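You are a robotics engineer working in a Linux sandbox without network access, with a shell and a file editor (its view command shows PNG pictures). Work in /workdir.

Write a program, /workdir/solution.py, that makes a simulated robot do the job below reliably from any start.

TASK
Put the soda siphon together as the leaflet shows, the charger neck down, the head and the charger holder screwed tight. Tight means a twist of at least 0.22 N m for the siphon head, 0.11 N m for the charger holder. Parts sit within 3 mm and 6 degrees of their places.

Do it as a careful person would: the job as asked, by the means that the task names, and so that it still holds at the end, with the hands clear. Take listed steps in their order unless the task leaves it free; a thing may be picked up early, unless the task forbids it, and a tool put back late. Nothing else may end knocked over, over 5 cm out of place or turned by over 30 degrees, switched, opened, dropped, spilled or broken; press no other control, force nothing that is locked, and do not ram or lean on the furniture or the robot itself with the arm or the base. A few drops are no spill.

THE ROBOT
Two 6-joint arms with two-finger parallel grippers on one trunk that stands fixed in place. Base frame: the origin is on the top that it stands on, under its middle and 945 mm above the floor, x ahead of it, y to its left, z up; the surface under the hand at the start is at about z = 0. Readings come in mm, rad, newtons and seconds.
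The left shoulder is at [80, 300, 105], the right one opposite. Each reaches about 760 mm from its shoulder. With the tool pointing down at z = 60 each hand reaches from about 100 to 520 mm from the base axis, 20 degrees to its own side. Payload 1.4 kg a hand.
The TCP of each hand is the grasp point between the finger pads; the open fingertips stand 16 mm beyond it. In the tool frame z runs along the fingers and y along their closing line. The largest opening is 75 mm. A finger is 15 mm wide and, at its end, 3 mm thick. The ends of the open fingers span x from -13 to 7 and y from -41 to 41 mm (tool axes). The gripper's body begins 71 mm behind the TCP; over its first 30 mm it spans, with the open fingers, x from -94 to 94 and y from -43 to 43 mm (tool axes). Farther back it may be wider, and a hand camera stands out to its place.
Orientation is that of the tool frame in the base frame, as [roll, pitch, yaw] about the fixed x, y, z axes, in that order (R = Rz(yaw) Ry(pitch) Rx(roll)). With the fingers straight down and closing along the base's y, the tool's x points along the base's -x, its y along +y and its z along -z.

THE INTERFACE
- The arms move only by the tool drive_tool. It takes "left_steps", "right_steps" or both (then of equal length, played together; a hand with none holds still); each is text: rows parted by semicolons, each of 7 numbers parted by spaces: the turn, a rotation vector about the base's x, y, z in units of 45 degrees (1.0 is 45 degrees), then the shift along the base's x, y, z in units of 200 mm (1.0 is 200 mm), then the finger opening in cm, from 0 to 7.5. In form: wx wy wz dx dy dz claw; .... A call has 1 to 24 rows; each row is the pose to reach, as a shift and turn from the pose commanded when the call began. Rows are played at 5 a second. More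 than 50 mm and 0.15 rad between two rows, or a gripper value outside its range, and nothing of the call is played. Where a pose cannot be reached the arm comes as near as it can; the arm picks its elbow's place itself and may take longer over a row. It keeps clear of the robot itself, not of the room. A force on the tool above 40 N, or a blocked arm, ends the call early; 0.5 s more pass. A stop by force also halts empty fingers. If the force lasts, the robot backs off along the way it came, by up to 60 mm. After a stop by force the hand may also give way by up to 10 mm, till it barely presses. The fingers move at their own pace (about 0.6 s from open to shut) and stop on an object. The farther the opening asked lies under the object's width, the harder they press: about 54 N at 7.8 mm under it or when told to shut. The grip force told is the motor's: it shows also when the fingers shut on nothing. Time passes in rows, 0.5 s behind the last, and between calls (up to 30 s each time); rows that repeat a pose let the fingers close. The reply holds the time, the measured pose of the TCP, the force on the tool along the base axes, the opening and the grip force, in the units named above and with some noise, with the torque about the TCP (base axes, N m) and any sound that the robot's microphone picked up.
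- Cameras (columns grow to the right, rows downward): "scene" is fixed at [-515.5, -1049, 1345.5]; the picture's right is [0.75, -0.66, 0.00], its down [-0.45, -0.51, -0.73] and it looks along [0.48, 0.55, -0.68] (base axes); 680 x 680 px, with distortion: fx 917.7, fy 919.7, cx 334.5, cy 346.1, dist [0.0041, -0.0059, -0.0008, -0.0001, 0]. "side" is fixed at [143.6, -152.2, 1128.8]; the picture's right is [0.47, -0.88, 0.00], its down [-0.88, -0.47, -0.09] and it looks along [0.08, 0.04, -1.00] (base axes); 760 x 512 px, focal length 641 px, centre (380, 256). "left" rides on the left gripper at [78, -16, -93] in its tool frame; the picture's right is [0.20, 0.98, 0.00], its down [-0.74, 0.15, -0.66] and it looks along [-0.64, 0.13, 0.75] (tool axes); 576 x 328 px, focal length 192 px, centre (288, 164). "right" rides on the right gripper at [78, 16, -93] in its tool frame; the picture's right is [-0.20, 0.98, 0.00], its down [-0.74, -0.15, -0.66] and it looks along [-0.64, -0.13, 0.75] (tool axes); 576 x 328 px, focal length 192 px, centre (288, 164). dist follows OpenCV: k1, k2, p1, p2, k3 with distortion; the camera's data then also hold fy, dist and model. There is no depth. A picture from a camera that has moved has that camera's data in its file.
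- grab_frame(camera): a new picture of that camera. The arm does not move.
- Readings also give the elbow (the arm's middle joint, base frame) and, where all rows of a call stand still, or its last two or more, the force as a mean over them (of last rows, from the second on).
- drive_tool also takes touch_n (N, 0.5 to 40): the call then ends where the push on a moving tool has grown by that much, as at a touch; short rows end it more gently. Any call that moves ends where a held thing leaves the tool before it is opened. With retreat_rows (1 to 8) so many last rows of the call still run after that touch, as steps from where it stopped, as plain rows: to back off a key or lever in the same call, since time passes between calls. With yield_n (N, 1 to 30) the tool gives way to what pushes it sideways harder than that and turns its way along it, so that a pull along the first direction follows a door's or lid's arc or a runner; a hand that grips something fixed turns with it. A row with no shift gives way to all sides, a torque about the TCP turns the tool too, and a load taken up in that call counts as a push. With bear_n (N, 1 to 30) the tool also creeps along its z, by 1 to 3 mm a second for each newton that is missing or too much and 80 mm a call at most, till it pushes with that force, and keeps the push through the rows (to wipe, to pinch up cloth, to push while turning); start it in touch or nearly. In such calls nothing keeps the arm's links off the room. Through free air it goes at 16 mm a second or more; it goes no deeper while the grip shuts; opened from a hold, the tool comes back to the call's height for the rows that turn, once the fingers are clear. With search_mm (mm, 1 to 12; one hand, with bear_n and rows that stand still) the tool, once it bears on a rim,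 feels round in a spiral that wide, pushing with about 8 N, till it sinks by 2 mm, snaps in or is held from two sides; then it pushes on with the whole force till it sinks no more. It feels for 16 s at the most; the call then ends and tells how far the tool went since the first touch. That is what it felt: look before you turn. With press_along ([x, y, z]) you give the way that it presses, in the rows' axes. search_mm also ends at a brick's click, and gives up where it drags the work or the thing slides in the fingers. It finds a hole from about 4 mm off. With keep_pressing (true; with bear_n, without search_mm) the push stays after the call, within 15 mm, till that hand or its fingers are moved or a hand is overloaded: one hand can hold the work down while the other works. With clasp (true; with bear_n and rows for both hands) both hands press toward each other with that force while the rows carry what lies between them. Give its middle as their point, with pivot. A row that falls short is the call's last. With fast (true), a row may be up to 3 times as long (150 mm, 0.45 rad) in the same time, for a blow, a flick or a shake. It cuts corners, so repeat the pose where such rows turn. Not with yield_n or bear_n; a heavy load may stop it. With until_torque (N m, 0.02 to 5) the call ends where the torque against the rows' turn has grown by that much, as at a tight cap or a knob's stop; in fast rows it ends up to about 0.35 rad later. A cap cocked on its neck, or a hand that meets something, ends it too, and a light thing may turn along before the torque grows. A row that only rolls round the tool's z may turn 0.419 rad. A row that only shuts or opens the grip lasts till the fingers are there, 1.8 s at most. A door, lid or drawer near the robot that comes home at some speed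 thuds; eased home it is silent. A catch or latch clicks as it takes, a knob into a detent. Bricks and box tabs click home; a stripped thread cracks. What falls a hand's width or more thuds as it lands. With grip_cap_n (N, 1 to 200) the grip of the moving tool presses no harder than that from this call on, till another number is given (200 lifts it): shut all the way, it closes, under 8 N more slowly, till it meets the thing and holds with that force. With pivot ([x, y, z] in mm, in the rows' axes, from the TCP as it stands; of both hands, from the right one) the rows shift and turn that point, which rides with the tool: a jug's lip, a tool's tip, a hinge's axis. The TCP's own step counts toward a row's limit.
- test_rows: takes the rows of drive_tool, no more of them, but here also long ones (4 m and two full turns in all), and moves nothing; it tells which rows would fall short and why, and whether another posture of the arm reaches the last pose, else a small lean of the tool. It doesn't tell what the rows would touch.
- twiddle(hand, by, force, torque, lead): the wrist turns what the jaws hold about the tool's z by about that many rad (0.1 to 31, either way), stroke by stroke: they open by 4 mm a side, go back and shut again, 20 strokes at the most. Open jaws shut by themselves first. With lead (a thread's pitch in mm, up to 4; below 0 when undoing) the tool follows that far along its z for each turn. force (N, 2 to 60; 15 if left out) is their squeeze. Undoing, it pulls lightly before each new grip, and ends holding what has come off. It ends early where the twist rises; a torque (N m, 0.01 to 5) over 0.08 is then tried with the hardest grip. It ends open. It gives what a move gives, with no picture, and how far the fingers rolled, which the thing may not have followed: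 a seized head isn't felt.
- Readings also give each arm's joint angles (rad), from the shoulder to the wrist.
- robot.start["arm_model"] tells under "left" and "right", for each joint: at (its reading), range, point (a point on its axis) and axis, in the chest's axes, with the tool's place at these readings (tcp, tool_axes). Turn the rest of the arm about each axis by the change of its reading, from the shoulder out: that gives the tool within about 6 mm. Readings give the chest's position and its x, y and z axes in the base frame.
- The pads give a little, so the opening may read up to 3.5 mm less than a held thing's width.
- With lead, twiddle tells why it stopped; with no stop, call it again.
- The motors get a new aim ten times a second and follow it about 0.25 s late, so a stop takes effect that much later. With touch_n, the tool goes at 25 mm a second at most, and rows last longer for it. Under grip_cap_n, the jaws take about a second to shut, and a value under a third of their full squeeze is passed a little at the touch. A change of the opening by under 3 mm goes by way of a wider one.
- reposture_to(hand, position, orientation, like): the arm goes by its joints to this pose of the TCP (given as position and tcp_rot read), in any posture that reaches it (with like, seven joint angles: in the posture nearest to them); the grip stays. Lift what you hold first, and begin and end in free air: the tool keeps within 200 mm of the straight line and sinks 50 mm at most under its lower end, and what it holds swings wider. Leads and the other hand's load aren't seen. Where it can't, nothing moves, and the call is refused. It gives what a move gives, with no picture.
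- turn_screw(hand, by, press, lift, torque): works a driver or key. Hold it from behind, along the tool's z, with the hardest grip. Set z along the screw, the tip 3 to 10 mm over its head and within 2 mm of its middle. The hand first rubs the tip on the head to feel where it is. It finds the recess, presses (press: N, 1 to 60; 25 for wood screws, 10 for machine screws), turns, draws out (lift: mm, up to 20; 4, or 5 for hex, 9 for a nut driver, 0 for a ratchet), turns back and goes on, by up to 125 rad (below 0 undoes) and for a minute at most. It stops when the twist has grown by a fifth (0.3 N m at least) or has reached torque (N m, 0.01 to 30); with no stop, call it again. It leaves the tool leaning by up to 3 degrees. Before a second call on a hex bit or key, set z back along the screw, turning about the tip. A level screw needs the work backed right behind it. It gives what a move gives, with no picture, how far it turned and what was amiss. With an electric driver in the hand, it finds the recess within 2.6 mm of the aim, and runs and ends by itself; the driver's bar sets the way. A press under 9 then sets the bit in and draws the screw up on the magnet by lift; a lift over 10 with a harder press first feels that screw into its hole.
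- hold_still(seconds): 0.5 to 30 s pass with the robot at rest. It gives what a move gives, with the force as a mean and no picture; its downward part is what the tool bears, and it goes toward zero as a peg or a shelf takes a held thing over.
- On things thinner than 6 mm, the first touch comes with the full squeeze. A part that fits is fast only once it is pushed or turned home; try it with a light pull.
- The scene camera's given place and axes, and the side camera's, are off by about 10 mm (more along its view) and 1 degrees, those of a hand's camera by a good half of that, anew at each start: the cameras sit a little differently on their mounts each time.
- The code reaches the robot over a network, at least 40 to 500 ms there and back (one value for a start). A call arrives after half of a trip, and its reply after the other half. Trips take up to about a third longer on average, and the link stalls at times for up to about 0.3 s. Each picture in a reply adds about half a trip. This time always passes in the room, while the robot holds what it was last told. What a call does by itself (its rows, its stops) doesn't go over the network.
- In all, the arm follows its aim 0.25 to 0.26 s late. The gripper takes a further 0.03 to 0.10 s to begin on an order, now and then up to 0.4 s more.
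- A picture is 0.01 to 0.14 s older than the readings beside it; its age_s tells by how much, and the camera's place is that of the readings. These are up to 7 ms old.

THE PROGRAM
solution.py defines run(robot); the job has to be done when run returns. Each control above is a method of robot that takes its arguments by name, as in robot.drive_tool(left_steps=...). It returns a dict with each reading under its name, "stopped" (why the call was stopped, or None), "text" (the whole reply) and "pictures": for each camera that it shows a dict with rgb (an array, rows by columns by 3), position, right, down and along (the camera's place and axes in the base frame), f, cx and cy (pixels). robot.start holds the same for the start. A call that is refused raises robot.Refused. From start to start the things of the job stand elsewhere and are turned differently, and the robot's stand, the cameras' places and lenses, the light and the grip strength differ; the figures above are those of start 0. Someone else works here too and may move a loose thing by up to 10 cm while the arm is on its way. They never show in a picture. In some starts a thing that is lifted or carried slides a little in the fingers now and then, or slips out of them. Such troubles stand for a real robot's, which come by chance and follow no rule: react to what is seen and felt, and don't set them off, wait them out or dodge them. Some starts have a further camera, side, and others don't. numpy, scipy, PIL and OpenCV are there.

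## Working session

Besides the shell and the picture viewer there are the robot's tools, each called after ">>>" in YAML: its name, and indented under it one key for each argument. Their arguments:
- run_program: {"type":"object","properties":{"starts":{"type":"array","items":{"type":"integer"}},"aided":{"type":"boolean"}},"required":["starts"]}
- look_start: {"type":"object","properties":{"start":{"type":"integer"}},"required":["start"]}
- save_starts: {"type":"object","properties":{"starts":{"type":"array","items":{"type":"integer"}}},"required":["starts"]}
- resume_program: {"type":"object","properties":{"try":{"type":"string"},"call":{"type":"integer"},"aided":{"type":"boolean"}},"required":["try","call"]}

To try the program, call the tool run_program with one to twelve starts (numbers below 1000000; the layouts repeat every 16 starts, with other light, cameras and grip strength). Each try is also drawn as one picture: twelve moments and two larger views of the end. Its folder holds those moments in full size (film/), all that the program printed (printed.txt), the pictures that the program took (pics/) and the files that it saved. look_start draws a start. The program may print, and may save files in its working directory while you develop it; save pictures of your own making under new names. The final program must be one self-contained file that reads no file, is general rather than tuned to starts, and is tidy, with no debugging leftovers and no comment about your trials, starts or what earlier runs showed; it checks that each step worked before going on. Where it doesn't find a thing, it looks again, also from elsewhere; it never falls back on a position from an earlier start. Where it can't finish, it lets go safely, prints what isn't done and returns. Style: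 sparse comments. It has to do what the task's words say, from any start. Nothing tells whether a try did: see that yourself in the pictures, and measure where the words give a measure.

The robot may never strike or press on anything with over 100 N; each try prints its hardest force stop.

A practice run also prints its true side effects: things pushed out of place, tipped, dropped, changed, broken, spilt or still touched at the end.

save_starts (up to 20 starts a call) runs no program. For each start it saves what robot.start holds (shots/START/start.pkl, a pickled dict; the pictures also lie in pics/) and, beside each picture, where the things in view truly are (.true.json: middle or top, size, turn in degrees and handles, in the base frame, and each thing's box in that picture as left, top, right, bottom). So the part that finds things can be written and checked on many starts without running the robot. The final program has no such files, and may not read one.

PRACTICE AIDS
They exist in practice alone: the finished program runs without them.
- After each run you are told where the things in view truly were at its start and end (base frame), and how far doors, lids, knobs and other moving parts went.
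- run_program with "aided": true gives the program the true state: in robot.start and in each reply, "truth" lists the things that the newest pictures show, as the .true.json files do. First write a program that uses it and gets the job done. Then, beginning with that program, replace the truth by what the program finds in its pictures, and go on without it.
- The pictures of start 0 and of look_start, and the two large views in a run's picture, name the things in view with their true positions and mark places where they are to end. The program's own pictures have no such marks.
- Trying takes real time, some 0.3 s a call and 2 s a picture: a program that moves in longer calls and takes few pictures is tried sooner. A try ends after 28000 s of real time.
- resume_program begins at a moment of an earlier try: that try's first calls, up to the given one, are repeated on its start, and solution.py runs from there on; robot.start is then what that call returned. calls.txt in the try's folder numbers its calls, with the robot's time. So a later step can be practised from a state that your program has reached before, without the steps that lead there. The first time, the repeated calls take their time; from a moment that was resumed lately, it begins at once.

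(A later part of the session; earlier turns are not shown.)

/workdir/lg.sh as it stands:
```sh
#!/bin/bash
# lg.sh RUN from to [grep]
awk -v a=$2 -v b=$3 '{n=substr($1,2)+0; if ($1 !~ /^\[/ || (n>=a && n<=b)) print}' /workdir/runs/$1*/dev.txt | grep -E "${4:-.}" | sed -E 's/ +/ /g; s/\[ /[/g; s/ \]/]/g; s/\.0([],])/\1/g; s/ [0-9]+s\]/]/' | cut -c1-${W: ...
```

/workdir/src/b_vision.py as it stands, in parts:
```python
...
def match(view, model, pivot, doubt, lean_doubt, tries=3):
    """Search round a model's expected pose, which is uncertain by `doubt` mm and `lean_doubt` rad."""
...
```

```bash
cd /workdir && cat src/c_world.py src/d_motion.py
```

```text
# ---------------------------------------------------------------- what is where

CAMERA_AT = np.array([77.9, -15.7, -93.1])
CAMERA_AXES = turn(rotvec([[0.2031, 0.9792, 0], [-0.7385, 0.153, -0.6567], [-0.643, 0.1334, 0.7542]]))
JOINT_OFFSET = np.array([0.9, 0.9, 0.9, 1.2, 1.8, 1.8]) * DEG
JOINT_PLAY = np.array([0.35, 0.3, 0.3, 0.5, 0.7, 0.7]) * DEG
MAST = np.c_[beads((0, 0, 110), (-165, 0, 630), 18), np.full(18, 32.0)]


class Arm:
    """`error` holds what the joint readings lack: six lasting offsets, then six of passing play."""

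    def __init__(self, name, side, first):
        self.name, self.side, self.slot = name, side, slice(first, first + 12)
        self.error, self.slack = np.zeros(12), np.zeros(6)
        self.eye = CAMERA_AT * [1, side, 1]
        self.lens = np.diag([side, 1, 1]) @ CAMERA_AXES @ np.diag([1, side, 1])
        self.opening = self.width = FULL_OPEN
        self.read = self.force = self.torque = self.part = None

    @property
    def q(self):
        return self.read + self.error[:6] + self.error[6:]

    def pose(self):
        return forward(self.q, self.side)

    def balls(self):
        return np.column_stack(arm_balls(self.q, self.side, self.width))

    def correct(self, step):
        self.error += step


class Part:
    """A round part; while `arm` carries it, its pose is kept in tool axes."""

    def __init__(self, name, shape, p=None):
        self.name, self.shape = name, shape
        self.p, self.axis = p, UP
        self.arm = self.slot = None
        self.hull, self.shown = shape, (-1, 999)

    def frame(self):
        return self.arm.pose() if self.arm else (np.zeros(3), np.eye(3))

    def pose(self):
        p, R = self.frame()
        return p + R @ self.p, R @ self.axis

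    def at(self, z):
        p, axis = self.pose()
        return p + z * axis

    def bounds(self):
        return self.at(self.shape.height / 2), np.hypot(self.shape.height / 2, self.shape.radius) + 1

    def gap(self, X, hull=False):
        p, axis = self.pose()
        return (self.hull if hull else self.shape).gap(norm(across(X - p, axis)), (X - p) @ axis)

    def balls(self):
        """Balls that cover the part, from its lower end up, in the frame that its pose is kept in."""
        z = np.linspace(4, self.shape.height - 4, int(self.shape.height / 10))
        return np.c_[self.p + z[:, None] * self.axis, self.hull.radius_at(z) + 1]

    def correct(self, step):
        if self.p is not None:
            self.p, self.axis = self.p + step[:3], turn(step[3:]) @ self.axis


@dataclass
class Box:
    middle: np.ndarray
    R: np.ndarray
    half: np.ndarray

    def bounds(self):
        return self.middle, norm(self.half)

    def gap(self, X, hull=False):
        d = np.abs((X - self.middle) @ self.R) - self.half
        return norm(np.maximum(d, 0)) + np.minimum(d.max(-1), 0)


def carry(twist, source, target):
    """A shift and turn (6 rows) about `source`, restated about `target`."""
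    return np.vstack([twist[:3] - skew(target - source) @ twist[3:], twist[3:]])


class Belief:
    """One Kalman filter over the arms' joint errors and the parts' poses."""

    def __init__(self, arms, parts):
        self.bodies = list(arms) + list(parts)
        self.P = np.diag(np.r_[JOINT_OFFSET, JOINT_PLAY, JOINT_OFFSET, JOINT_PLAY, np.zeros(6 * len(parts))] ** 2)
        for i, part in enumerate(parts):
            part.slot = slice(24 + 6 * i, 30 + 6 * i)

    def reset(self, part, shift, lean, about=0):
        """Forget a part's past: its point at height `about` is known to `shift`, its axis to `lean`."""
        self.P[part.slot] = self.P[:, part.slot] = 0
        self.loosen(part, shift, lean, about)

    def loosen(self, part, shift, lean, about=0):
        L = carry(np.diag(np.r_[np.ones(3) * shift, np.ones(3) * lean]), about * part.axis, np.zeros(3))
        self.P[part.slot, part.slot] += L @ L.T

    def wander(self, arm, travel):
        play = slice(arm.slot.start + 6, arm.slot.stop)
        keep = np.exp(-travel / 0.25)
        arm.error[6:] *= keep
        self.P[play] *= keep[:, None]
        self.P[:, play] *= keep
        self.P[play, play] += np.diag(JOINT_PLAY ** 2 * (1 - keep ** 2) + np.minimum(0.5 * travel, 0.1 * DEG) ** 2)

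    def twist(self, body, X):
        """How a body moves at X with the filter's state."""
        H = np.zeros((6, len(self.P)))
        if isinstance(body, Arm):
            H[:, body.slot] = np.tile(carry(jacobian(body.q, body.side), body.pose()[0], X), 2)
            return H
        H[:, body.slot] = carry(np.kron(np.eye(2), body.frame()[1]), body.at(0), X)
        return H + self.twist(body.arm, X) if body.arm else H

    def doubt(self, a, b, X, axis=UP):
        """How uncertain two bodies' relative shift at X and their relative lean are."""
        H = self.twist(a, X) - self.twist(b, X)
        H[3:] = across(H[3:].T, axis).T
        C = H @ self.P @ H.T
        return tuple(np.sqrt(np.linalg.eigvalsh(C[i:i + 3, i:i + 3])[-1]) for i in (0, 3))

    def update(self, H, miss, noise, gate=np.inf):
        S = np.linalg.inv(H @ self.P @ H.T + noise)
        surprise = np.sqrt(miss @ S @ miss)
        if surprise < gate:
            K = self.P @ H.T @ S
            self.P -= K @ H @ self.P
            self.P = (self.P + self.P.T) / 2
            for body in self.bodies:
                body.correct((K @ miss)[body.slot])
        return surprise

    def observe(self, arm, part, sight, eye, gate):
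        ray, reach = unit(sight.pivot - eye), norm(sight.pivot - eye)
        along, sideways = np.outer(ray, ray), np.eye(3) - np.outer(ray, ray)
        noise = np.linalg.inv(sight.info + np.diag([1e-5] * 3 + [1.0] * 3))
        miss = noise @ (sight.info + sight.prior) @ np.r_[sight.shift, rotvec(sight.R)]
        noise[:3, :3] += (0.0015 * reach) ** 2 * sideways + (0.25 / part.shape.radius * reach) ** 2 * along
        noise[3:, 3:] += (0.25 * DEG) ** 2 * along + (1.0 * DEG) ** 2 * sideways
        return self.update(self.twist(part, sight.pivot) - self.twist(arm, sight.pivot), miss, noise, gate)


class World:
    def __init__(self):
        self.left, self.right = self.arms = Arm('left', 1, 0), Arm('right', -1, 12)
        self.parts = [Part('bottle', BOTTLE), Part('measuring sleeve', SLEEVE), Part('riser tube', RISER),
                      Part('siphon head', HEAD), Part('charger', CHARGER), Part('charger holder', HOLDER)]
        self.bottle, self.sleeve, self.riser, self.head, self.charger, self.holder = self.parts
        self.head.hull = Shape([(23, 0), (23, 8), (55, 8), (55, 45), (20, 45), (17, 49), (13, 49), (13, 64)])
        self.belief = Belief(self.arms, self.parts)
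        self.stands = [Part('stand', Shape([(r, 0), (r, 100)]), np.array(p, float))
                       for r, p in ((52, ARM_BASE), (52, ARM_BASE * [1, -1, 1]), (54, (0, 0, 0)))]
        self.boxes = {}

    def other(self, arm):
        return self.right if arm is self.left else self.left

    def loose(self):
        return [part for part in self.parts if part.p is not None]

    def solids(self, *but):
        return [s for s in self.loose() + self.stands + list(self.boxes.values()) if not any(s is b for b in but)]

    def note(self, reply):
        for arm in self.arms:
            read = np.array(reply[arm.name + '_joint angles'], float)[[0, 1, 3, 4, 5, 6]]
            if arm.read is not None:
                self.belief.wander(arm, np.maximum(np.abs(read - arm.read) - 0.001, 0))
                arm.slack = arm.slack + arm.read - read
            arm.read, arm.width = read, reply[arm.name + '_gripper_width']
            arm.force, arm.torque = (np.array(reply[arm.name + key], float) for key in ('_force', '_ft_torque'))

    def calibrate(self, arm, picture):
        """Settle the camera's seat on the hand by how it sees the open fingers."""
        view = View(picture)
        view.eye, view.R = arm.eye, arm.lens
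        sight = find_fingers(view)
        if sight.quality > 0.5:
            arm.eye, arm.lens = arm.eye - sight.R.T @ sight.shift, arm.lens @ sight.R
        return sight.quality > 0.5

    def hand_view(self, arm, picture):
        view = View(picture)
        view.eye, view.R = arm.eye, arm.lens
        for piece in finger_corners(arm.width) + [HOUSING]:
            view.cover(piece)
        self.aim(arm, view)
        return view

    def aim(self, arm, view, part=None):
        """Give a hand's picture its camera's present place, and tell it what stands in the way."""
        p, R = arm.pose()
        view.eye, view.R = p + R @ arm.eye, arm.lens @ R.T
        view.balls, view.solids = np.vstack([self.other(arm).balls(), MAST]), self.solids(part)

    def sight(self, arm, view, part, slack=0):
        self.aim(arm, view, part)
        p, axis = part.pose()
        doubt, lean = self.belief.doubt(part, arm, part.at(np.clip(part.shown, 0, part.shape.height).mean()), axis)
        return find_round(view, part.shape, p, axis, doubt + 1.5 + slack, lean + 1.0 * DEG, part.shown)

    def see(self, arm, view, part, gate=6):
        """Look for a part where it is believed to be; if it is there, learn from it."""
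        sight = self.sight(arm, view, part)
        good = sight.quality > 0.45 and sight.count >= 20
        return good and self.belief.observe(arm, part, sight, view.eye, gate) < gate


# ---------------------------------------------------------------- moving about

ROW_SHIFT, ROW_TURN, MOST_ROWS = 36.0, 0.12, 24
CEILING = 205.0


def strides(p, R):
    """Shift and turn between the poses that follow each other along the last pose axis."""
    cos = (dot(R[..., 1:, :, :], R[..., :-1, :, :]).sum(-1) - 1) / 2
    return norm(np.diff(p, axis=-2)), np.arccos(np.clip(cos, -1, 1))


class Rig(World):
    def __init__(self, robot):
        super().__init__()
        self.robot, self.random = robot, np.random.default_rng(0)
        self.note(robot.start)

    def picture(self, camera):
        return self.robot.grab_frame(camera=camera)['pictures'][camera]

    def look(self, arm, *parts):
        """Take a picture by hand and tell, for each part asked, whether it is seen where it should be."""
        view = self.hand_view(arm, self.picture(arm.name))
        return [self.see(arm, view, part) for part in parts]

    def play(self, arm, path, keep=0.8, **options):
        """Drive through joint angles; returns why the robot stopped early, if it did.

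        The arm comes to rest short of its command. `keep` is the share of that slack it should make up later."""
        path = np.asarray(path) - (arm.q - arm.read)
        for rows in np.array_split(path, -(-len(path) // MOST_ROWS)):
            p0, R0 = forward(arm.read + arm.slack, arm.side)
            p, R = forward(rows, arm.side)
            table = np.c_[rotvec(R @ R0.T) / (45 * DEG), (p - p0) / 200, np.full(len(p), arm.opening / 10)]
            steps = '; '.join(' '.join(f'{x:.5f}' for x in row) for row in table)
            reply = self.robot.drive_tool(**{arm.name + '_steps': steps}, **options)
            self.note(reply)
            arm.slack = np.zeros(6) if reply['stopped'] else np.clip(rows[-1] - arm.read, -DEG, DEG)
            if reply['stopped']:
                return reply['stopped']
        arm.slack *= keep
        return None

    def line(self, arm, p, R=None, step=ROW_SHIFT, about=None):
        """Joint angles on the way to a pose; the point `about` (else the TCP) goes straight."""
        p0, R0 = arm.pose()
        R = R0 if R is None else R
        lever = np.zeros(3) if about is None else R0.T @ (about - p0)
        w = rotvec(R @ R0.T)
        n = int(max((norm(p - p0) + norm(lever) * norm(w) / 2) / step, norm(w) / ROW_TURN)) + 1
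        t = np.arange(1, n + 1)[:, None] / n
        Rs = turn(t * w) @ R0
        q, room = inverse((p0 + R0 @ lever) * (1 - t) + (p + R @ lever) * t - Rs @ lever, Rs, arm.side)
        if room.min() < -0.06:
            raise Trouble(f'the {arm.name} arm cannot reach')
        return q

    def glide(self, arm, p, R=None, step=ROW_SHIFT, about=None, **options):
        return self.play(arm, self.line(arm, p, R, step, about), **options)

    def nudge(self, arm, shift, **options):
        return self.glide(arm, arm.pose()[0] + shift, **options)

    def jaws(self, arm, opening, **options):
        arm.opening = min(opening, FULL_OPEN)
        self.play(arm, [arm.q + arm.slack] * 2, keep=1, **options)

    def settle(self, arm, p, R, about=None, within=0.35):
        """Glide to a pose and repeat that until the readings agree."""
        lever = np.zeros(3) if about is None else arm.pose()[1].T @ (about - arm.pose()[0])
        for _ in range(4):
            stopped = self.glide(arm, p, R, 8, about, keep=0.35)
            at, turned = arm.pose()
            if stopped or norm((at + turned @ lever - p - R @ lever) * [1, 1, 0.5]) < within:
                return stopped
        return None

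    def gaps(self, arm, q, opening=None, load=None, touching=()):
        """For each pose and each ball of the arm, the distance to the nearest thing.

        Fingers and load may meet what is in `touching`."""
        X, radii = arm_balls(q, arm.side, arm.width if opening is None else opening, load)
        first_finger = X.shape[-2] - FINGER_BALLS - (0 if load is None else len(load))
        other = self.other(arm)
        gap = np.minimum(ball_gap(X, np.vstack([other.balls(), MAST])), X[..., 2] + 10)
        gap = np.minimum(gap, np.minimum(670 - X[..., 0], 720 - np.abs(X[..., 1])))
        for solid in self.solids(arm.part):
            middle, size = solid.bounds()
            near = norm(X - middle) - radii < size + 70
            near[..., :UPPER_BALLS] &= solid is not self.stands[arm is self.right]
            near[..., first_finger:] &= not any(solid is t for t in touching)
            gap[near] = np.minimum(gap[near], solid.gap(X[near], hull=True))
        own = norm(X[..., LINK_BALLS:, None, :] - X[..., None, :UPPER_BALLS:2, :]).min(-1) - 46
        gap[..., LINK_BALLS:] = np.minimum(gap[..., LINK_BALLS:], own)
        return gap - radii

    def route(self, arm, goal):
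        """Joint angles of a short way that keeps well clear and, where it can, above all loose things."""
        load, start = arm.part.balls() if arm.part else None, arm.q

        def through(vias, n):
            stops = np.concatenate([[[start]] * len(vias), vias, [[goal]] * len(vias)], 1)
            legs = np.linspace(stops[:, :-1], stops[:, 1:], n, endpoint=False, axis=2).reshape(len(vias), -1, 6)
            return np.concatenate([legs, stops[:, -1:]], 1)

        def cost(vias):
            q = through(vias, 7)
            p, R = forward(q, arm.side)
            shift, swung = strides(p, R)
            lowest = p[..., 2] - 20 if load is None else np.minimum(p[..., 2] - 20, p[..., 2] + R[..., 2, :] @ load[0, :3])
            price = 1 + np.maximum(CEILING - lowest, 0) / 40 + 50 * (inverse(p, R, arm.side)[1] < 0.02)
            price += (np.maximum(40 - self.gaps(arm, q, load=load).min(-1), 0) / 9) ** 3
            return ((shift + 120 * swung) * (price[:, 1:] + price[:, :-1])).sum(1)

        need = min(12, self.gaps(arm, np.array([start, goal]), load=load).min() - 3)
        size = min(np.abs(goal - start).max(), 0.5)
        for attempt in range(4):
            best = beads(start, goal, 4)[1:3]
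            for spread in np.geomspace(0.5 * size + 0.25 * attempt, 0.08 * size + 0.01, 6 + 3 * attempt):
                noise = spread * self.random.normal(size=(40, 1, 6)) + spread * self.random.normal(size=(40, 2, 6)) / 2
                vias = np.clip(best + noise * (np.arange(40) > 0)[:, None, None], JOINT_LOW, JOINT_HIGH)
                best = vias[cost(vias).argmin()]
            q = through(best[None], 60)[0]
            p, R = forward(q, arm.side)
            if self.gaps(arm, q, load=load).min() >= need and inverse(p, R, arm.side)[1][10:-10].min() > -0.02:
                shift, swung = strides(p, R)
                along = np.r_[0, np.cumsum(np.maximum(shift / ROW_SHIFT, swung / ROW_TURN))]
                marks = np.linspace(0, along[-1], int(along[-1]) + 2)[1:]
                return np.stack([np.interp(marks, along, angle) for angle in q.T], 1)
        raise Trouble(f'no clear way for the {arm.name} arm')

    def travel(self, arm, goal):
        stopped = self.play(arm, self.route(arm, goal))
        if stopped:
            raise Trouble(f'the {arm.name} arm was stopped: {stopped}')

    def viewpoint(self, arm, X, reaches, dips, merit=None, target=None):
        """Joint angles from which the hand's camera has X in plain view."""
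        azimuth, reach, dip, off = grid(span(np.pi, 10 * DEG), reaches, np.array(dips) * DEG, [0, 12 * DEG, 24 * DEG]).T
        ray = level(azimuth) * np.cos(dip)[:, None] - UP * np.sin(dip)[:, None]
        eye, R = X - ray * reach[:, None], slanted(level(azimuth), 49 * DEG - dip + off)
        q, room = inverse(eye - R @ arm.eye, R, arm.side)
        ok = np.flatnonzero(room > 0.06)
        blockers = np.vstack([self.other(arm).balls(), MAST]), self.solids(target)
        seen = sum(in_sight(eye[ok], X + dz * UP + 0 * eye[ok], *blockers) for dz in (-12, 0, 12))
        gap = self.gaps(arm, q[ok], FULL_OPEN).min(-1)
        score = seen - (np.maximum(45 - gap, 0) / 20) ** 2 - reach[ok] / 100 - 0.1 * norm(q[ok] - arm.q) - off[ok]
        score += 2 * np.minimum(room[ok], 0.2) + (merit(ray[ok], q[ok]) if merit else 0)
        if not (gap > 15).any():
            raise Trouble(f'the {arm.name} hand finds no place to look from')
        return q[ok[np.where(gap > 15, score, -np.inf).argmax()]]

    def rise(self, arm):
        p, _ = arm.pose()
        self.glide(arm, np.r_[p[:2], 215], slanted(level(0.0), 25 * DEG))

    def park(self, arm):
        self.travel(arm, inverse(np.array([280.0, 330 * arm.side, 300]), slanted(level(0.0), 45 * DEG), arm.side)[0])
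```

```bash
cd /workdir && cat wrap.py x0.py x2.py x3.py
```

```text
# ---- development wrapper
import pickle,time,traceback,os
np.set_printoptions(precision=1,suppress=True,linewidth=200)
NM={'siphon bottle':'bottle','measuring sleeve':'sleeve','riser tube':'riser','gas charger':'charger','siphon head':'head','charger holder':'holder'}
class Dev:
    def __init__(s,robot):
        s.r=robot; s.start=robot.start; s.Refused=robot.Refused; s.T={}; s.n=0; s.f=open('dev.txt','w',buffering=1); s.log=[('start',{},robot.start)]; s.w=None; s.snaps={}; s.op={}; s.t0=time.time(); s.truth(robot.start); os.makedirs('ov',exist_ok=True)
    def truth(s,rep):
        s.fresh=set()
        for t in rep.get('truth',[]): s.T[NM.get(t['name'],t['name'])]=t; s.fresh.add(NM.get(t['name'],t['name']))
    def say(s,*a): print(f'[{s.n} {time.time()-s.t0:.0f}s]',*a,file=s.f)
    def __getattr__(s,name):
        def call(**kw):
            if s.w is not None:
                d=plain(s.w)
                for a in d['arms']: a['opening']=s.op.get(a['name'],a['opening'])
                s.snaps[s.n]=pickle.dumps(d); s.op={a.name:a.opening for a in s.w.arms}
            rep=getattr(s.r,name)(**kw); s.n+=1; s.truth(rep); s.log.append((name,kw,rep)); s.last=rep
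            if name!='grab_frame':
                h='left' if 'left_steps' in kw or kw.get('hand')=='left' else 'right' if 'right_steps' in kw else getattr(s,'h','right'); s.h=h; rows=kw.get(h+'_steps','').split(';')
                last=np.array(rows[-1].split(),float) if rows[0] else np.zeros(7)
                snd=[l for l in rep['text'].split('\n') if not l.startswith(('left_','right_','time_s','chest','truth','left joints allow','right joints allow'))]
                s.say(name[:5],h[0],len(rows),'d',last[3:6]*200,'w%.0f'%(45*norm(last[:3])),{k:v for k,v in kw.items() if 'steps' not in k} or '','P',np.array(rep[h+'_position']),'F',np.array(rep[h+'_force']),'T',rep[h+'_ft_torque'],'g',rep[h+'_gripper_width'],rep[h+'_gripper_force'],rep['stopped'] or '',' '.join(snd)[:200])
            return rep
        return call
    def save(s):
        if s.w is not None: s.snaps[s.n]=pickle.dumps(plain(s.w))
        pickle.dump(s.log,open('log.pkl','wb')); pickle.dump(s.snaps,open('snaps.pkl','wb'))
def plain(w):
    def sh(x): return (x.profile,x.creases,x.holes)
    key={id(getattr(w,k)):k for k in NM.values()}
    return dict(P=w.belief.P,boxes={k:(b.middle,b.R,b.half) for k,b in w.boxes.items()},
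        arms=[{k:(key.get(id(v)) if k=='part' else v) for k,v in a.__dict__.items()} for a in w.arms],
        parts=[{k:(sh(v) if isinstance(v,Shape) else (v and v.name) if k=='arm' else v) for k,v in p.__dict__.items()} for p in w.parts])
def restore(w,run,n):
    d=pickle.loads(pickle.load(open(f'/workdir/runs/{run}/snaps.pkl','rb'))[n]); w.belief.P=d['P']; w.boxes={k:Box(*b) for k,b in d['boxes'].items()}
    for a,x in zip(w.arms,d['arms']): a.__dict__.update(x); a.part=getattr(w,a.part) if a.part else None
    for p,x in zip(w.parts,d['parts']): p.__dict__.update(x); p.arm=getattr(w,p.arm) if p.arm else None; p.shape=Shape(*p.shape); p.hull=Shape(*p.hull)
    w.dev.n=n
def spy(w,dev):
    dev.w=w; w.dev=dev; hv=w.hand_view; see=w.see; sight=w.sight
    def hand_view(arm,pic):
        v=hv(arm,pic); v.im=(255*(pic['rgb'][:,:,::-1]/255.)**.7).astype(np.uint8).copy(); v.id=dev.n; v.txt=arm.name[0]+str(dev.n); dump(v); return v
    def dump(v):
        im=v.im[::-1,::-1].copy(); cv2.putText(im,v.txt,(4,14),0,.45,(0,255,255),1); cv2.imwrite(f'ov/{v.id:04d}.png',im)
    def sight2(arm,view,part,*a,**k):
        s=sight(arm,view,part,*a,**k); dev.s=s; return s
    def see2(arm,view,part,*a,**k):
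        p0=part.pose()[0]; ok=see(arm,view,part,*a,**k); s=dev.s; key=[k for k in NM.values() if getattr(w,k) is part]; key=key[0] if key else part.name
        X,_=view.visible(*view.edge_points(part.shape,s.p,s.axis,part.shown))
        for u in np.round(view.pixels(X)).astype(int) if len(X) else []: view.im[u[1],u[0]]=(0,255,0) if ok else (0,0,255)
        view.txt+=f' {key[:3]} {s.quality:.2f}'; dump(view); t=dev.T.get(key) if key in dev.fresh else None
        dev.say('   see',arm.name[0],key,ok,f'q{s.quality:.2f} n{s.count}','shift',s.shift,'rot',rotvec(s.R)/DEG,'est',part.at(part.shape.height/2),part.pose()[1][:2]/DEG,*(['true',t['centre'],t['tilt'],t['yaw']] if t else []))
        return ok
    w.hand_view,w.see,w.sight=hand_view,see2,sight2
def aided(w,dev):
    T=dev.T
    for k in NM.values():
        if k in T:
            part=getattr(w,k); part.p=np.r_[T[k]['centre'][:2],T[k]['foot_top_z'][0]].astype(float); w.belief.reset(part,np.array([2,2,.5]),(2 if k in('riser','charger','sleeve') else .3)*DEG)
    w.riser.shown=(47,999); w.charger.shown=(17,999)
    for k,n in(('parts block','block'),('leaflet','leaflet')):
        if k in T: w.boxes[n]=Box(np.array(T[k]['centre'],float),turn(UP*T[k]['yaw']*DEG),np.array(T[k]['size'],float)/2)
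def report(dev,*keys):
    dev.grab_frame(camera='side' if 'side' in dev.start['pictures'] else 'scene')
    dev.say('TRUE',*[(k,dev.T[k]['centre'],dev.T[k]['foot_top_z'],dev.T[k]['tilt'],dev.T[k]['yaw']) for k in keys if k in dev.fresh])
def run(robot):
    dev=Dev(robot)
    try: main(dev)
    except Exception: dev.say(traceback.format_exc()); print(traceback.format_exc()[-600:])
    dev.save()
def choose(w,arm,part,z,tilts):
    az,tilt=grid(span(np.pi,8*DEG),np.array(tilts)*DEG).T
    R=slanted(level(az),tilt); p=part.at(z); back=unit(UP*.5-R[...,2])
    q,room=inverse(p+np.array([0,35,70])[:,None,None]*back,R,arm.side); room=np.minimum(room.min(0),inverse(p+70*UP,R,arm.side)[1]); ok=np.flatnonzero(room>.06)
    gap=w.gaps(arm,q[:,ok],touching=[part]).min((0,2)); i=(np.minimum(gap,25)+20*np.minimum(room[ok],.3)-3*np.abs(q[0,ok,5])).argmax()
    w.dev.say('grasp',az[ok[i]]/DEG,tilt[ok[i]]/DEG,gap[i],room[ok[i]]); return R[ok[i]],back[ok[i]]
def take(w,arm,part,z):
    p,R=arm.pose(); axis=R.T@part.axis; g=R.T@(part.at(z)-p); w.dev.say('in hand',g,axis); axis=unit(axis*[1,0,1]); part.axis,part.p,part.arm,arm.part=axis,g*[1,0,1]-z*axis,arm,part
    w.belief.reset(part,np.array([1.5,.5,1.5]),np.array([1,2,1])*DEG,z)
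def drop(w,arm,opening):
    part=arm.part; part.p,part.axis=part.pose(); part.arm=arm.part=None; w.belief.reset(part,3,2*DEG); w.jaws(arm,opening)
def pick(w,arm,part,z,tilts,cap,lift,short=0):
    if arm.opening<70: w.jaws(arm,75)
    R,back=choose(w,arm,part,z,tilts)
    w.travel(arm,inverse(part.at(z)+70*back,R,arm.side)[0]); w.look(arm,part)
    for d in(20,0,0):
        R=turn(swing(R[:,1],unit(across(R[:,1],part.axis))))@R
        w.settle(arm,part.at(z)+d*back-short*unit(across(R[:,2],UP)),R,within=1 if d else .5); w.look(arm,part)
    w.jaws(arm,0,grip_cap_n=cap); w.jaws(arm,0); take(w,arm,part,z); w.look(arm,part)
    if w.nudge(arm,UP*lift,step=10):
        p=part.pose()[0]; part.arm=arm.part=None; part.p,part.axis=p*[1,1,0],UP; w.belief.reset(part,np.array([8,8,.5]),.3*DEG); w.jaws(arm,75); w.look(arm,part); return pick(w,arm,part,z,tilts,cap,lift,short)
    part.shown=(-1,999); w.look(arm,part)
def over(w,arm,h,R=None,**kw):
    part,b=arm.part,w.bottle; p,R0=arm.pose(); R=R0 if R is None else R
    R=turn(swing(R@part.axis,UP))@R
    return b.at(h)-R@part.p,R
def bring(w,arm,hs,az=None):
    part,b,o=arm.part,w.bottle,w.other(arm); top=b.shape.height
    tilt=np.arctan2(-part.axis[0],-part.axis[2]); a=span(np.pi,5*DEG); R=slanted(level(a),tilt)
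    q,room=inverse(b.at(top+15)-R@part.p,R,arm.side); room=np.minimum(room,inverse(b.at(top-30)-R@part.p,R,arm.side)[1])
    i=(np.minimum(room,.3)-.1*np.abs(q[:,5])).argmax() if az is None else np.abs(a-az).argmin(); w.dev.say('over',a[i]/DEG,room[i])
    w.travel(arm,inverse(*over(w,arm,top+25,R[i]),arm.side)[0]); w.look(arm,part,b)
    w.travel(o,w.viewpoint(o,b.at(top+5),[200,230],[5,15],lambda ray,q:-4*(ray@level(a[i]))**2,b)); w.look(o,b,part)
    for h in hs:
        w.settle(arm,*over(w,arm,top+h),about=part.at(max(-h,0))); part.shown=(max(-h+2,-1) if part not in(w.head,w.holder) else -1,999); w.look(arm,part,b); w.look(o,b,part)
        w.dev.say('OFFSET',part.at(max(-h,0))-b.at(top),part.pose()[1][:2]/DEG)
def steady(w,arm,cap=40):
    b=w.bottle
    if arm.opening<70: w.jaws(arm,75)
    az,z,tilt=grid(span(np.pi,8*DEG),[110,118,126],np.array([80,85,90])*DEG).T
    R=slanted(level(az),tilt); p=b.at(z[:,None]); back=-level(az)
    q,room=inverse(p+np.array([4,35,70])[:,None,None]*back,R,arm.side); room=room.min(0); ok=np.flatnonzero(room>.04)
    gap=w.gaps(arm,q[:,ok],touching=[b]).min((0,2)); j=(np.minimum(gap,25)+20*np.minimum(room[ok],.3)-3*np.abs(q[0,ok,5])).argmax(); i=ok[j]
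    w.dev.say('steady',az[i]/DEG,z[i],tilt[i]/DEG,gap[j],room[i])
    w.travel(arm,q[2,i]); w.look(arm,b)
    for d in(25,4): w.settle(arm,b.at(z[i])+d*back[i],R[i],within=1); w.look(arm,b)
    w.jaws(arm,0,grip_cap_n=cap); w.look(arm,b)
def spin(w,arm,angle,down=0,**kw):
    p,R=arm.pose(); c=w.bottle.at(p[2]); T=turn(angle*UP); c=c if arm.part is None else arm.part.at(50)
    return w.glide(arm,c+T@(p-c)-down*UP,T@R,about=c,**kw)
def regrip(w,arm,part,z,az,tilt,cap,opening):
    drop(w,arm,opening); w.belief.reset(part,2,.3*DEG); part.axis=UP
    R=slanted(level(az),tilt); w.glide(arm,part.at(z),R); w.look(arm,part,w.bottle); w.settle(arm,part.at(z),R,within=1)
    w.jaws(arm,0,grip_cap_n=cap); take(w,arm,part,z)
def tell(dev,*keys): dev.say('TRUE',*[(k,dev.T[k]['centre'],dev.T[k]['tilt'],dev.T[k]['yaw']) for k in keys])
def main(dev):
    w=Rig(dev); spy(w,dev); aided(w,dev); L,Rt=w.arms
    for a in w.arms: w.calibrate(a,dev.start['pictures'][a.name]); w.rise(a)
    for a in w.arms: w.park(a)
    for a in w.arms:
        w.travel(a,w.viewpoint(a,w.bottle.at(120),[260],[25,35],None,w.bottle)); w.look(a,*w.loose()); w.park(a)
    pick(w,L,w.sleeve,57,[30],15,40)
    bring(w,L,[10,4,4,-10,-38])
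    drop(w,L,50); w.nudge(L,-40*L.pose()[1][:,2]); w.sleeve.shown=(50,999); w.look(L,w.bottle,w.sleeve); w.look(Rt,w.bottle,w.sleeve); report(dev,'sleeve','bottle')
    z=130.3; w.bottle.shape=w.bottle.hull=w.bottle.shape.topped(SLEEVE,z); w.sleeve.p=None; w.park(Rt)
    pick(w,L,w.riser,166,[52],20,70)
    bring(w,L,[10,4,4,-10,-50,-100,-148])
    drop(w,L,50); w.nudge(L,-40*L.pose()[1][:,2]); w.riser.shown=(158,999); w.look(L,w.bottle,w.riser); w.look(Rt,w.bottle,w.riser); report(dev,'riser','sleeve','bottle')
    w.park(L); w.park(Rt)
    w.bottle.shape=w.bottle.hull=w.bottle.shape.topped(RISER,29); w.riser.p=None
    pick(w,Rt,w.head,66.5,[42],40,40,3)
    bring(w,Rt,[10,4,4,-6,-12],az=90*DEG)
    for i in range(7):
        w.nudge(Rt,-2.5*UP); w.look(Rt,w.head)
def main(dev):
    w=Rig(dev); spy(w,dev); restore(w,'011_start25',180); L,Rt=w.arms
    steady(w,L)
    for i in range(12):
        spin(w,Rt,-70*DEG,1); w.look(Rt,w.head); tell(dev,'head','bottle')
        regrip(w,Rt,w.head,66.5,82*DEG,42*DEG,30,42)
```

```bash
cd /workdir && ./lg.sh 012 262 300; ls runs/012_start25; cat runs/012_start25/printed.txt | head; tail -5 runs/012_start25/calls.txt | cut -c1-200
```

```text
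[262] see r head True q0.57 n223 shift [-1.3 -1.4 -3.] rot [0.7 -0.6 0.] est [317.5 17.8 205.8] [-0.1 -0.1] true [319, 24, 205] 0 -122.0
[262] see r bottle True q0.86 n28 shift [0.9 -0.4 2.1] rot [-0.1 -0.2 -0.] est [317.1 19.8 100.6] [-0.2 0.] true [317, 21, 90] 0 40.0
[263] drive r 1 d [-1.5 -1.1 -3.2] w0 P [318.1 20.3 241.4] F [0.1 2.3 0.7] T [-0.05, -0.02, 0.01] g 42.7 0.0 
[264] drive r 1 d [-0.6 0.2 0.9] w0 P [318. 20.1 241.2] F [-0.2 0.2 0.4] T [-0.01, -0.01, -0.02] g 42.7 0.1 
[265] drive r 1 d [-0.4 0.5 1.1] w0 P [317.4 20.2 241.6] F [0.2 -0.7 -0.5] T [0, 0, -0.01] g 42.7 0.0 
[266] drive r 2 d [0. 0. 0.] w0 {'grip_cap_n': 30} P [317.3 20.6 242.9] F [0.3 1.4 -0.7] T [-0.1, 0.17, -0.05] g 23.7 25.6 
[266] in hand [-0.1 -0.6 -0.3] [-0.7 0. -0.7]
[267] drive r 11 d [-0.9 0.7 -4.1] w70 P [314.8 22.9 240.2] F [-0.5 -0.7 -0.9] T [-0.25, -0.1, 0.05] g 23.9 25.5 
[268] see r head True q0.51 n169 shift [2.1 1.2 1.2] rot [-2.5 -2.1 -0.] est [317.2 19.8 206.5] [-2.3 1.4] true [321, 21, 205] 0 170.0
[268] TRUE ('head', [321, 21, 205], 0, 170.0) ('bottle', [317, 21, 90], 0, 40.0)
[269] drive r 2 d [0. 0. 0.] w0 P [314.5 22.2 241.] F [-1.1 -0.7 -1.] T [0.03, -0.02, 0.01] g 42.2 0.1 
[270] drive r 10 d [2.7 1. 6.8] w69 P [318.2 21.7 248.2] F [-2.6 -1.2 -2.3] T [0.02, -0.03, -0.03] g 42.2 0.1 
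[271] see r head True q0.60 n222 shift [-0.5 -0.3 -1.] rot [0.6 0.2 0.] est [318.5 18.8 206.1] [0. -0.1] true [321, 21, 205] 0 170.0
[271] see r bottle True q0.86 n30 shift [1.8 -0.8 -0.5] rot [-0. -0.1 -0.] est [317.1 19.7 100.6] [-0.2 0.] true [317, 21, 90] 0 40.0
[272] drive r 1 d [-0.3 -0.1 -1.5] w0 P [318.2 21.8 247.9] F [1. 1.2 1.1] T [-0.03, 0, 0.01] g 42.2 0.2 
[273] drive r 1 d [0.1 0.1 -2.6] w0 P [317.8 21.9 245.5] F [-0.5 -0.9 -0.7] T [0.01, 0.04, -0.02] g 42.2 0.1 
[274] drive r 2 d [0. 0. 0.] w0 {'grip_cap_n': 30} P [317.4 22.3 244.2] F [-0.4 -0.3 -0.4] T [-0.01, -0.05, -0.02] g 23.7 26.5 
[274] in hand [0.1 -1. -0.5] [-0.7 0. -0.7]
[275] drive r 11 d [-1.1 0.9 -5.4] w70 P [316.3 23.1 241.6] F [-1.5 -0.8 0.1] T [-0.19, -0.06, 0.02] g 23.7 26.2 
[276] see r head True q0.54 n177 shift [1.8 0.1 -0.7] rot [-1.7 -1.4 0.] est [316.9 18.9 206.3] [-1.1 0.7] true [318, 18, 205] 0 102.0
[276] TRUE ('head', [318, 18, 205], 0, 102.0) ('bottle', [317, 21, 90], 0, 40.0)
[277] drive r 2 d [0. 0. 0.] w0 P [316.4 23.6 241.5] F [0.6 0.3 0.] T [0, 0.03, 0.05] g 41.9 0.0 
[278] drive r 11 d [1.3 -1. 4.7] w70 P [317. 22.6 243.2] F [-3.9 -2.4 -3.] T [0, -0.02, 0] g 41.9 0.0 
[279] see r head True q0.53 n226 shift [-2.3 -1.8 -2.3] rot [0.4 -1. 0.] est [316. 17.8 205.] [-0.2 -0.] true [318, 18, 204] 0 102.0
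[279] see r bottle True q0.86 n36 shift [-0.9 1. 1.1] rot [0.2 0.4 0.] est [317.2 19.8 100.6] [-0.2 0.] true [317, 21, 90] 0 40.0
[280] drive r 1 d [-2.1 -1.3 -2.1] w1 P [317.1 20.7 238.4] F [1.3 0.8 1.6] T [-0.02, -0.01, 0] g 41.9 0.0 
[281] drive r 1 d [-0.6 0. 2.4] w1 P [316.1 20.6 241.4] F [0.3 0.9 0.9] T [-0.04, 0, 0.01] g 41.9 0.0 
[282] drive r 2 d [0. 0. 0.] w0 {'grip_cap_n': 30} P [317.3 19.9 241.9] F [0.7 0.1 -0.7] T [-0.04, -0.01, -0.01] g 23.8 26.1 
[282] in hand [-0.4 1.2 -0.] [-0.7 0. -0.7]
[283] drive r 11 d [0.6 0. -4.4] w70 P [314.1 22.5 239.6] F [0.3 1.8 1.9] T [-0.14, 0.05, 0.03] g 23.8 25.7 
[284] see r head True q0.52 n185 shift [-1.6 -0.6 0.7] rot [0.1 -2.4 0.] est [314.5 18.3 205.] [-1.8 0.1] true [315, 19, 204] 0 33.0
[284] TRUE ('head', [315, 19, 204], 0, 33.0) ('bottle', [317, 21, 90], 0, 40.0)
[285] drive r 2 d [0. 0. 0.] w0 P [314.8 21.7 240.5] F [-1. -0.1 -0.7] T [0.03, 0.04, 0.07] g 41.8 0.1 
[286] drive r 11 d [-0.5 0.7 5.6] w69 P [314.3 21.3 245.6] F [-2.4 -0.8 -1.5] T [-0.01, -0.06, -0.05] g 41.8 0.0 
[287] see r head True q0.61 n216 shift [2.4 4.3 -3.3] rot [2.1 0.4 -0.] est [317.1 19.5 203.4] [0.1 -0.1] true [315, 19, 204] 0 34.0
[287] see r bottle True q0.84 n33 shift [0.1 -3.2 0.6] rot [-0.2 -0.3 -0.] est [317.1 19.6 100.7] [-0.2 0.1] true [317, 21, 90] 0 40.0
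[288] drive r 1 d [2.8 2.5 -2.9] w0 P [317. 23.3 241.5] F [-0.3 0. -0.1] T [-0.01, 0.01, 0] g 41.8 0.0 
[289] drive r 1 d [0.5 0.6 -0.2] w0 P [317.1 23.1 241.7] F [-1.5 -0.1 -0.7] T [0, 0, -0.02] g 41.8 0.1 
[290] drive r 1 d [0.5 0.6 -0.2] w0 P [317.9 24.2 241.4] F [-0.4 -1.2 -0.6] T [-0.02, 0.01, -0.01] g 41.8 0.0 
[291] drive r 2 d [0. 0. 0.] w0 {'grip_cap_n': 30} P [318.6 24.9 241.8] F [-1.3 0.5 -1.] T [-0.04, -0.12, -0.04] g 23.8 26.4 
[291] in hand [0.9 0.4 -0.2] [-0.7 0. -0.7]
calls.txt
dev.txt
film
film.png
log.pkl
ov
pics
printed.txt
snaps.pkl
solution.py
287 395.2 s grab_frame
288 397.0 s drive_tool
289 397.9 s drive_tool
290 398.9 s drive_tool
291 400.8 s drive_tool
```

View /workdir/start0/pics/000_scene.png

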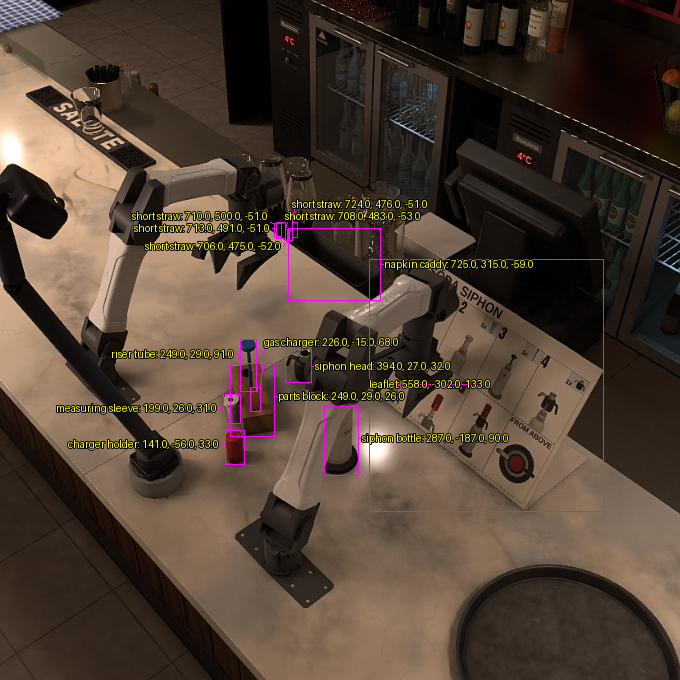

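```bash
cd /workdir && for r in 010_start25 010_start4 011_start25 012_start25; do echo $r; grep -E '^\[' runs/$r/dev.txt | sed -n '1p;$p' | cut -c1-40; tail -1 runs/$r/calls.txt; grep -c grab runs/$r/calls.txt; stat -c '%y %n' runs/$r/solution.py runs/$r/dev.txt runs/$r/film.png; done; grep -E '^\[(19[0-9]|20[0-9]|21[0-5]) ' runs/012_start25/dev.txt | cut -c1-50; sed -n 190,215p runs/012_start25/calls.txt | tr '\n' ';'; ps aux --sort=-%cpu | head -5 | cut -c1-150
```

```text
010_start25
[1 2s] drive l 4 d [-0.   0.  97.3] w26 
[113 391s] hold_ r 1 d [0. 0. 0.] w0 {'s
113 262.6 s hold_still
0
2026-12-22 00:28:47.713627759 +0000 runs/010_start25/solution.py
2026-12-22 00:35:20.485299324 +0000 runs/010_start25/dev.txt
1970-01-01 00:00:00.000000000 +0000 runs/010_start25/film.png
010_start4
[1 2s] drive l 4 d [ 0.   0.  97.6] w26 
[113 374s] hold_ r 1 d [0. 0. 0.] w0 {'s
113 248.8 s hold_still
0
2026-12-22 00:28:48.915378251 +0000 runs/010_start4/solution.py
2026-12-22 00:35:05.469298807 +0000 runs/010_start4/dev.txt
1970-01-01 00:00:00.000000000 +0000 runs/010_start4/film.png
011_start25
[94 0s] grasp 64.0 42.0 25.8278259567286
[184 327s]    see r head True q0.56 n182
184 232.4 s grab_frame
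81
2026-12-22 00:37:23.958915396 +0000 runs/011_start25/solution.py
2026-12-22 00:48:40.457326895 +0000 runs/011_start25/dev.txt
1970-01-01 00:00:00.000000000 +0000 runs/011_start25/film.png
012_start25
[181 4s] drive l 2 d [0. 0. 0.] w0  P [2
[291 979s] in hand [ 0.9  0.4 -0.2] [-0.
291 400.8 s drive_tool
107
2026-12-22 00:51:00.580201501 +0000 runs/012_start25/solution.py
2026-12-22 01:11:18.893373712 +0000 runs/012_start25/dev.txt
1970-01-01 00:00:00.000000000 +0000 runs/012_start25/film.png
[190 69s] drive l 2 d [0. 0. 0.] w0 {'grip_cap_n':
[191 72s]    see l bottle True q0.77 n197 shift [-
[192 94s] drive r 11 d [-1.5  4.9 -0.1] w70  P [31
[193 97s]    see r head False q0.58 n197 shift [-3
[193 97s] TRUE ('head', [316.0, 19.0, 208.0], 0, 6
[194 105s] drive r 2 d [0. 0. 0.] w0  P [316.7  27
[195 119s] drive r 9 d [ 4.6 -0.9  6.3] w61  P [32
[196 122s]    see r head True q0.58 n229 shift [-1
[196 122s]    see r bottle True q0.90 n20 shift [0
[197 131s] drive r 2 d [-4.1 -4.7 -6. ] w1  P [319
[198 139s] drive r 1 d [-1.1 -0.9  0.1] w0  P [317
[199 147s] drive r 2 d [0. 0. 0.] w0 {'grip_cap_n'
[199 147s] in hand [-1.5 -1.   0.5] [-0.7  0.  -0.
[200 157s] drive r 11 d [-2.8  1.1 -4.6] w70  P [3
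[201 159s]    see r head True q0.61 n173 shift [ 0
[201 159s] TRUE ('head', [314.0, 21.0, 208.0], 0, 
[202 163s] drive r 2 d [0. 0. 0.] w0  P [314.3  23
[203 171s] drive r 11 d [ 2.4 -1.2  5.6] w69  P [3
[204 173s]    see r head True q0.56 n222 shift [ 0
[204 173s]    see r bottle True q0.86 n34 shift [-
[205 181s] drive r 1 d [ 0.7 -0.3 -0.7] w0  P [316
[206 186s] drive r 1 d [ 0.9  0.4 -0.4] w0  P [317
[207 198s] drive r 2 d [0. 0. 0.] w0 {'grip_cap_n'
[207 198s] in hand [-0.4 -0.7 -0.9] [-0.7 -0.  -0.
[208 218s] drive r 11 d [-0.5  0.6 -5.1] w70  P [3
[209 221s]    see r head True q0.61 n185 shift [ 0
[209 221s] TRUE ('head', [316.0, 24.0, 208.0], 0, 
[210 230s] drive r 2 d [0. 0. 0.] w0  P [317.2  22
[211 245s] drive r 11 d [ 0.6 -1.5  4.9] w70  P [3
[212 248s]    see r head True q0.55 n216 shift [ 1
[212 248s]    see r bottle True q0.84 n35 shift [ 
[213 256s] drive r 1 d [ 0.7  2.1 -4. ] w0  P [317
[214 266s] drive r 2 d [0. 0. 0.] w0 {'grip_cap_n'
[214 266s] in hand [-2.  -0.3  0.3] [-0.7  0.  -0.
[215 285s] drive r 11 d [-2.3  0.8 -5.6] w70  P [3
190 240.7 s drive_tool;191 240.9 s grab_frame;192 244.6 s drive_tool;193 244.8 s grab_frame;194 246.5 s drive_tool;195 249.1 s drive_tool;196 249.3 s grab_frame;197 251.2 s drive_tool;198 252.1 s drive_tool;199 254.0 s drive_tool;200 257.0 s drive_tool;201 257.2 s grab_frame;202 259.0 s drive_tool;203 262.0 s drive_tool;204 262.2 s grab_frame;205 264.0 s drive_tool;206 264.9 s drive_tool;207 267.1 s drive_tool;208 270.1 s drive_tool;209 270.4 s grab_frame;210 272.1 s drive_tool;211 275.0 s drive_tool;212 275.2 s grab_frame;213 277.1 s drive_tool;214 279.0 s drive_tool;215 282.0 s drive_tool;USER       PID %CPU %MEM    VSZ   RSS TTY      STAT START   TIME COMMAND
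agent     2651 10.0  0.0   5708  2928 ?        S    01:14   0:00 bash /dev/fd/3
root         1  0.3  0.3  67396 12940 ?        S<Ll Dec21   0:34 /process_api --firecracker-init --addr 0.0.0.0:2024 --max-ws-buffer-size 32768 --bloc
root      2359  0.3  0.0      0     0 ?        I    00:43   0:06 [kdamond.0]
```

```bash
cd /workdir && for r in runs/005_*; do echo $r; ls -la --time-style=full-iso $r | awk '{print $7,$9}' | cut -c1-8,19- | tr '\n' ' '; echo; tail -1 $r/calls.txt; done; nproc; free -m
```

```text
runs/005_start15
  23:25:14 . 00:51:00 .. 00:00:00 calls.txt 23:25:14 film 00:00:00 film.png 23:25:03 log.pkl 23:25:01 pics 23:25:03 printed.txt 23:22:53 solution.py 
80 93.4 s drive_tool
runs/005_start25
  23:25:23 . 00:51:00 .. 00:00:00 calls.txt 23:25:23 film 00:00:00 film.png 23:25:14 log.pkl 23:25:12 pics 23:25:14 printed.txt 23:22:55 solution.py 
80 104.2 s drive_tool
runs/005_start4
  23:25:15 . 00:51:00 .. 00:00:00 calls.txt 23:25:15 film 00:00:00 film.png 23:25:04 log.pkl 23:25:02 pics 23:25:04 printed.txt 23:22:54 solution.py 
80 94.5 s drive_tool
runs/005_start9
  23:25:11 . 00:51:00 .. 00:00:00 calls.txt 23:25:10 film 00:00:00 film.png 23:25:00 log.pkl 23:24:58 pics 23:25:00 printed.txt 23:22:53 solution.py 
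80 88.9 s drive_tool
2
               total        used        free      shared  buff/cache   available
Mem:            3984         277        3784          13          94        3707
Swap:              0           0           0
```

```bash
cd /workdir && python3 - <<'E'
import re
for run in ['010_start25','011_start25']:
    real={}
    for l in open(f'runs/{run}/dev.txt'):
        m=re.match(r'\[(\d+) (\d+)s\]',l)
        if m: real.setdefault(int(m[1]),int(m[2]))
    sim={int(l.split()[0]):float(l.split()[1]) for l in open(f'runs/{run}/calls.txt') if l[0].isdigit()}
    ks=[k for k in sorted(real) if k in sim][::8]
    print(run,[(b,round((real[b]-real[a])/(sim[b]-sim[a]),1)) for a,b in zip(ks,ks[1:])])
E
./lg.sh 010_start25 88 113 | cut -c1-120 | head -50
```

```text
010_start25 [(9, 1.4), (17, 1.3), (25, 1.9), (33, 1.7), (41, 1.6), (49, 0.9), (57, 1.6), (65, 1.7), (73, 1.6), (81, 1.6), (89, 1.3), (97, 1.1), (105, 1.3), (113, 1.8)]
011_start25 [(102, 2.6), (110, 2.7), (118, 2.8), (126, 2.7), (134, 3.5), (142, 3.3), (150, 3.2), (158, 2.1), (166, 4.3), (174, 4.0), (182, 4.7)]
[88] hold_ r 1 d [0. 0. 0.] w0 {'seconds': 2} P [397. -296.1 213.3] F [0.5 -0.7 -0.9] T [0.02, 0.03, 0.02] g 75.0 0.0 
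[89] hold_ r 1 d [0. 0. 0.] w0 {'seconds': 4} P [397.2 -296.3 212.9] F [0.5 0.5 -0.8] T [0.01, -0.01, 0.02] g 75.0 0.2 
[90] drive l 9 d [0. 0. -3.] w0 P [318.9 125. 283.5] F [1.2 0.9 1.2] T [-0.03, -0.04, 0.01] g 75.0 0.1 
[91] hold_ r 1 d [0. 0. 0.] w0 {'seconds': 0.5} P [397.2 -296.3 212.9] F [0.1 0.9 -0.4] T [-0.02, -0.02, -0.01] g 75.0 0
[92] hold_ r 1 d [0. 0. 0.] w0 {'seconds': 0.5} P [397.2 -296.3 212.9] F [-0.4 -0.3 0.2] T [0.03, 0, 0] g 75.0 0.0 
[93] hold_ r 1 d [0. 0. 0.] w0 {'seconds': 1} P [397.2 -296.3 212.9] F [-1.4 0.7 0.2] T [-0.02, 0.03, 0.04] g 75.0 0.1 
[94] hold_ r 1 d [0. 0. 0.] w0 {'seconds': 2} P [397.2 -296.3 212.9] F [0.4 1.2 0.1] T [0.06, 0.01, 0.01] g 75.0 0.1 
[95] hold_ r 1 d [0. 0. 0.] w0 {'seconds': 4} P [397.2 -296.3 212.9] F [0.7 0.4 0.2] T [0, 0, -0.02] g 75.0 0.0 
[96] drive l 9 d [-1. 1. 0.] w0 P [318.4 125.8 283.5] F [0.9 0.2 0.2] T [0.03, -0.02, 0.01] g 75.0 0.1 
[97] hold_ r 1 d [0. 0. 0.] w0 {'seconds': 0.5} P [397.2 -296.3 212.9] F [-0.1 0.6 -0.3] T [0.03, 0.04, 0.01] g 75.0 0.1
[98] hold_ r 1 d [0. 0. 0.] w0 {'seconds': 0.5} P [397.2 -296.3 212.9] F [0.3 0. 0.] T [0, 0.04, 0.01] g 75.0 0.0 
[99] hold_ r 1 d [0. 0. 0.] w0 {'seconds': 1} P [397.2 -296.3 212.9] F [-1.3 -0.3 -0.1] T [0.01, 0, 0.02] g 75.0 0.0 
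[100] hold_ r 1 d [0. 0. 0.] w0 {'seconds': 2} P [397.2 -296.3 212.9] F [-0.1 0.4 -0.4] T [0.04, -0.01, 0] g 75.0 0.0 
[101] hold_ r 1 d [0. 0. 0.] w0 {'seconds': 4} P [397.2 -296.3 213.] F [-0.1 -0.8 -0.4] T [0, -0.01, -0.02] g 75.0 0.0 
[102] drive l 20 d [0. 0. -30.] w0 P [317.6 125.9 254.2] F [1.5 -0.6 1.5] T [0.01, 0.06, 0] g 75.0 0.1 
[103] hold_ r 1 d [0. 0. 0.] w0 {'seconds': 0.5} P [397.2 -296.3 213.] F [-0.6 0. -0.4] T [-0.01, 0.03, -0.01] g 75.0 0.
[104] hold_ r 1 d [0. 0. 0.] w0 {'seconds': 0.5} P [397.2 -296.3 213.] F [-0.1 -0.3 0.] T [0.02, 0, -0.02] g 75.0 0.1 
[105] hold_ r 1 d [0. 0. 0.] w0 {'seconds': 1} P [397.2 -296.3 213.] F [0.4 0.4 -0.6] T [0.02, 0.01, 0.01] g 75.0 0.1 
[106] hold_ r 1 d [0. 0. 0.] w0 {'seconds': 2} P [397.2 -296.3 213.] F [0.5 -0.3 0.1] T [0.02, -0.01, -0.01] g 75.0 0.0 
[107] hold_ r 1 d [0. 0. 0.] w0 {'seconds': 4} P [397.2 -296.3 213.] F [0.2 -0.7 0.] T [0.01, 0, 0] g 75.0 0.0 
[108] drive l 20 d [0. 0. 30.] w0 P [318.5 126.4 284.] F [-0.1 -1.3 -0.7] T [-0.01, -0.02, 0.03] g 75.0 0.2 
[109] hold_ r 1 d [0. 0. 0.] w0 {'seconds': 0.5} P [397.2 -296.3 213.] F [0.1 0.1 0.] T [0.01, 0.02, 0.01] g 75.0 0.0 
[110] hold_ r 1 d [0. 0. 0.] w0 {'seconds': 0.5} P [397.2 -296.3 213.] F [0.2 -0.3 -0.9] T [0.02, 0.01, 0.02] g 75.0 0.1
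[111] hold_ r 1 d [0. 0. 0.] w0 {'seconds': 1} P [397.2 -296.3 213.] F [-0.5 0.5 -0.2] T [0, -0.02, -0.03] g 75.0 0.0 
[112] hold_ r 1 d [0. 0. 0.] w0 {'seconds': 2} P [397.2 -296.3 213.] F [0.2 -0.1 -0.3] T [0.01, -0.04, 0.03] g 75.0 0.0 
[113] hold_ r 1 d [0. 0. 0.] w0 {'seconds': 4} P [397.2 -296.3 213.] F [-0.3 -0.6 0.4] T [-0.02, 0, 0] g 75.0 0.1 
```

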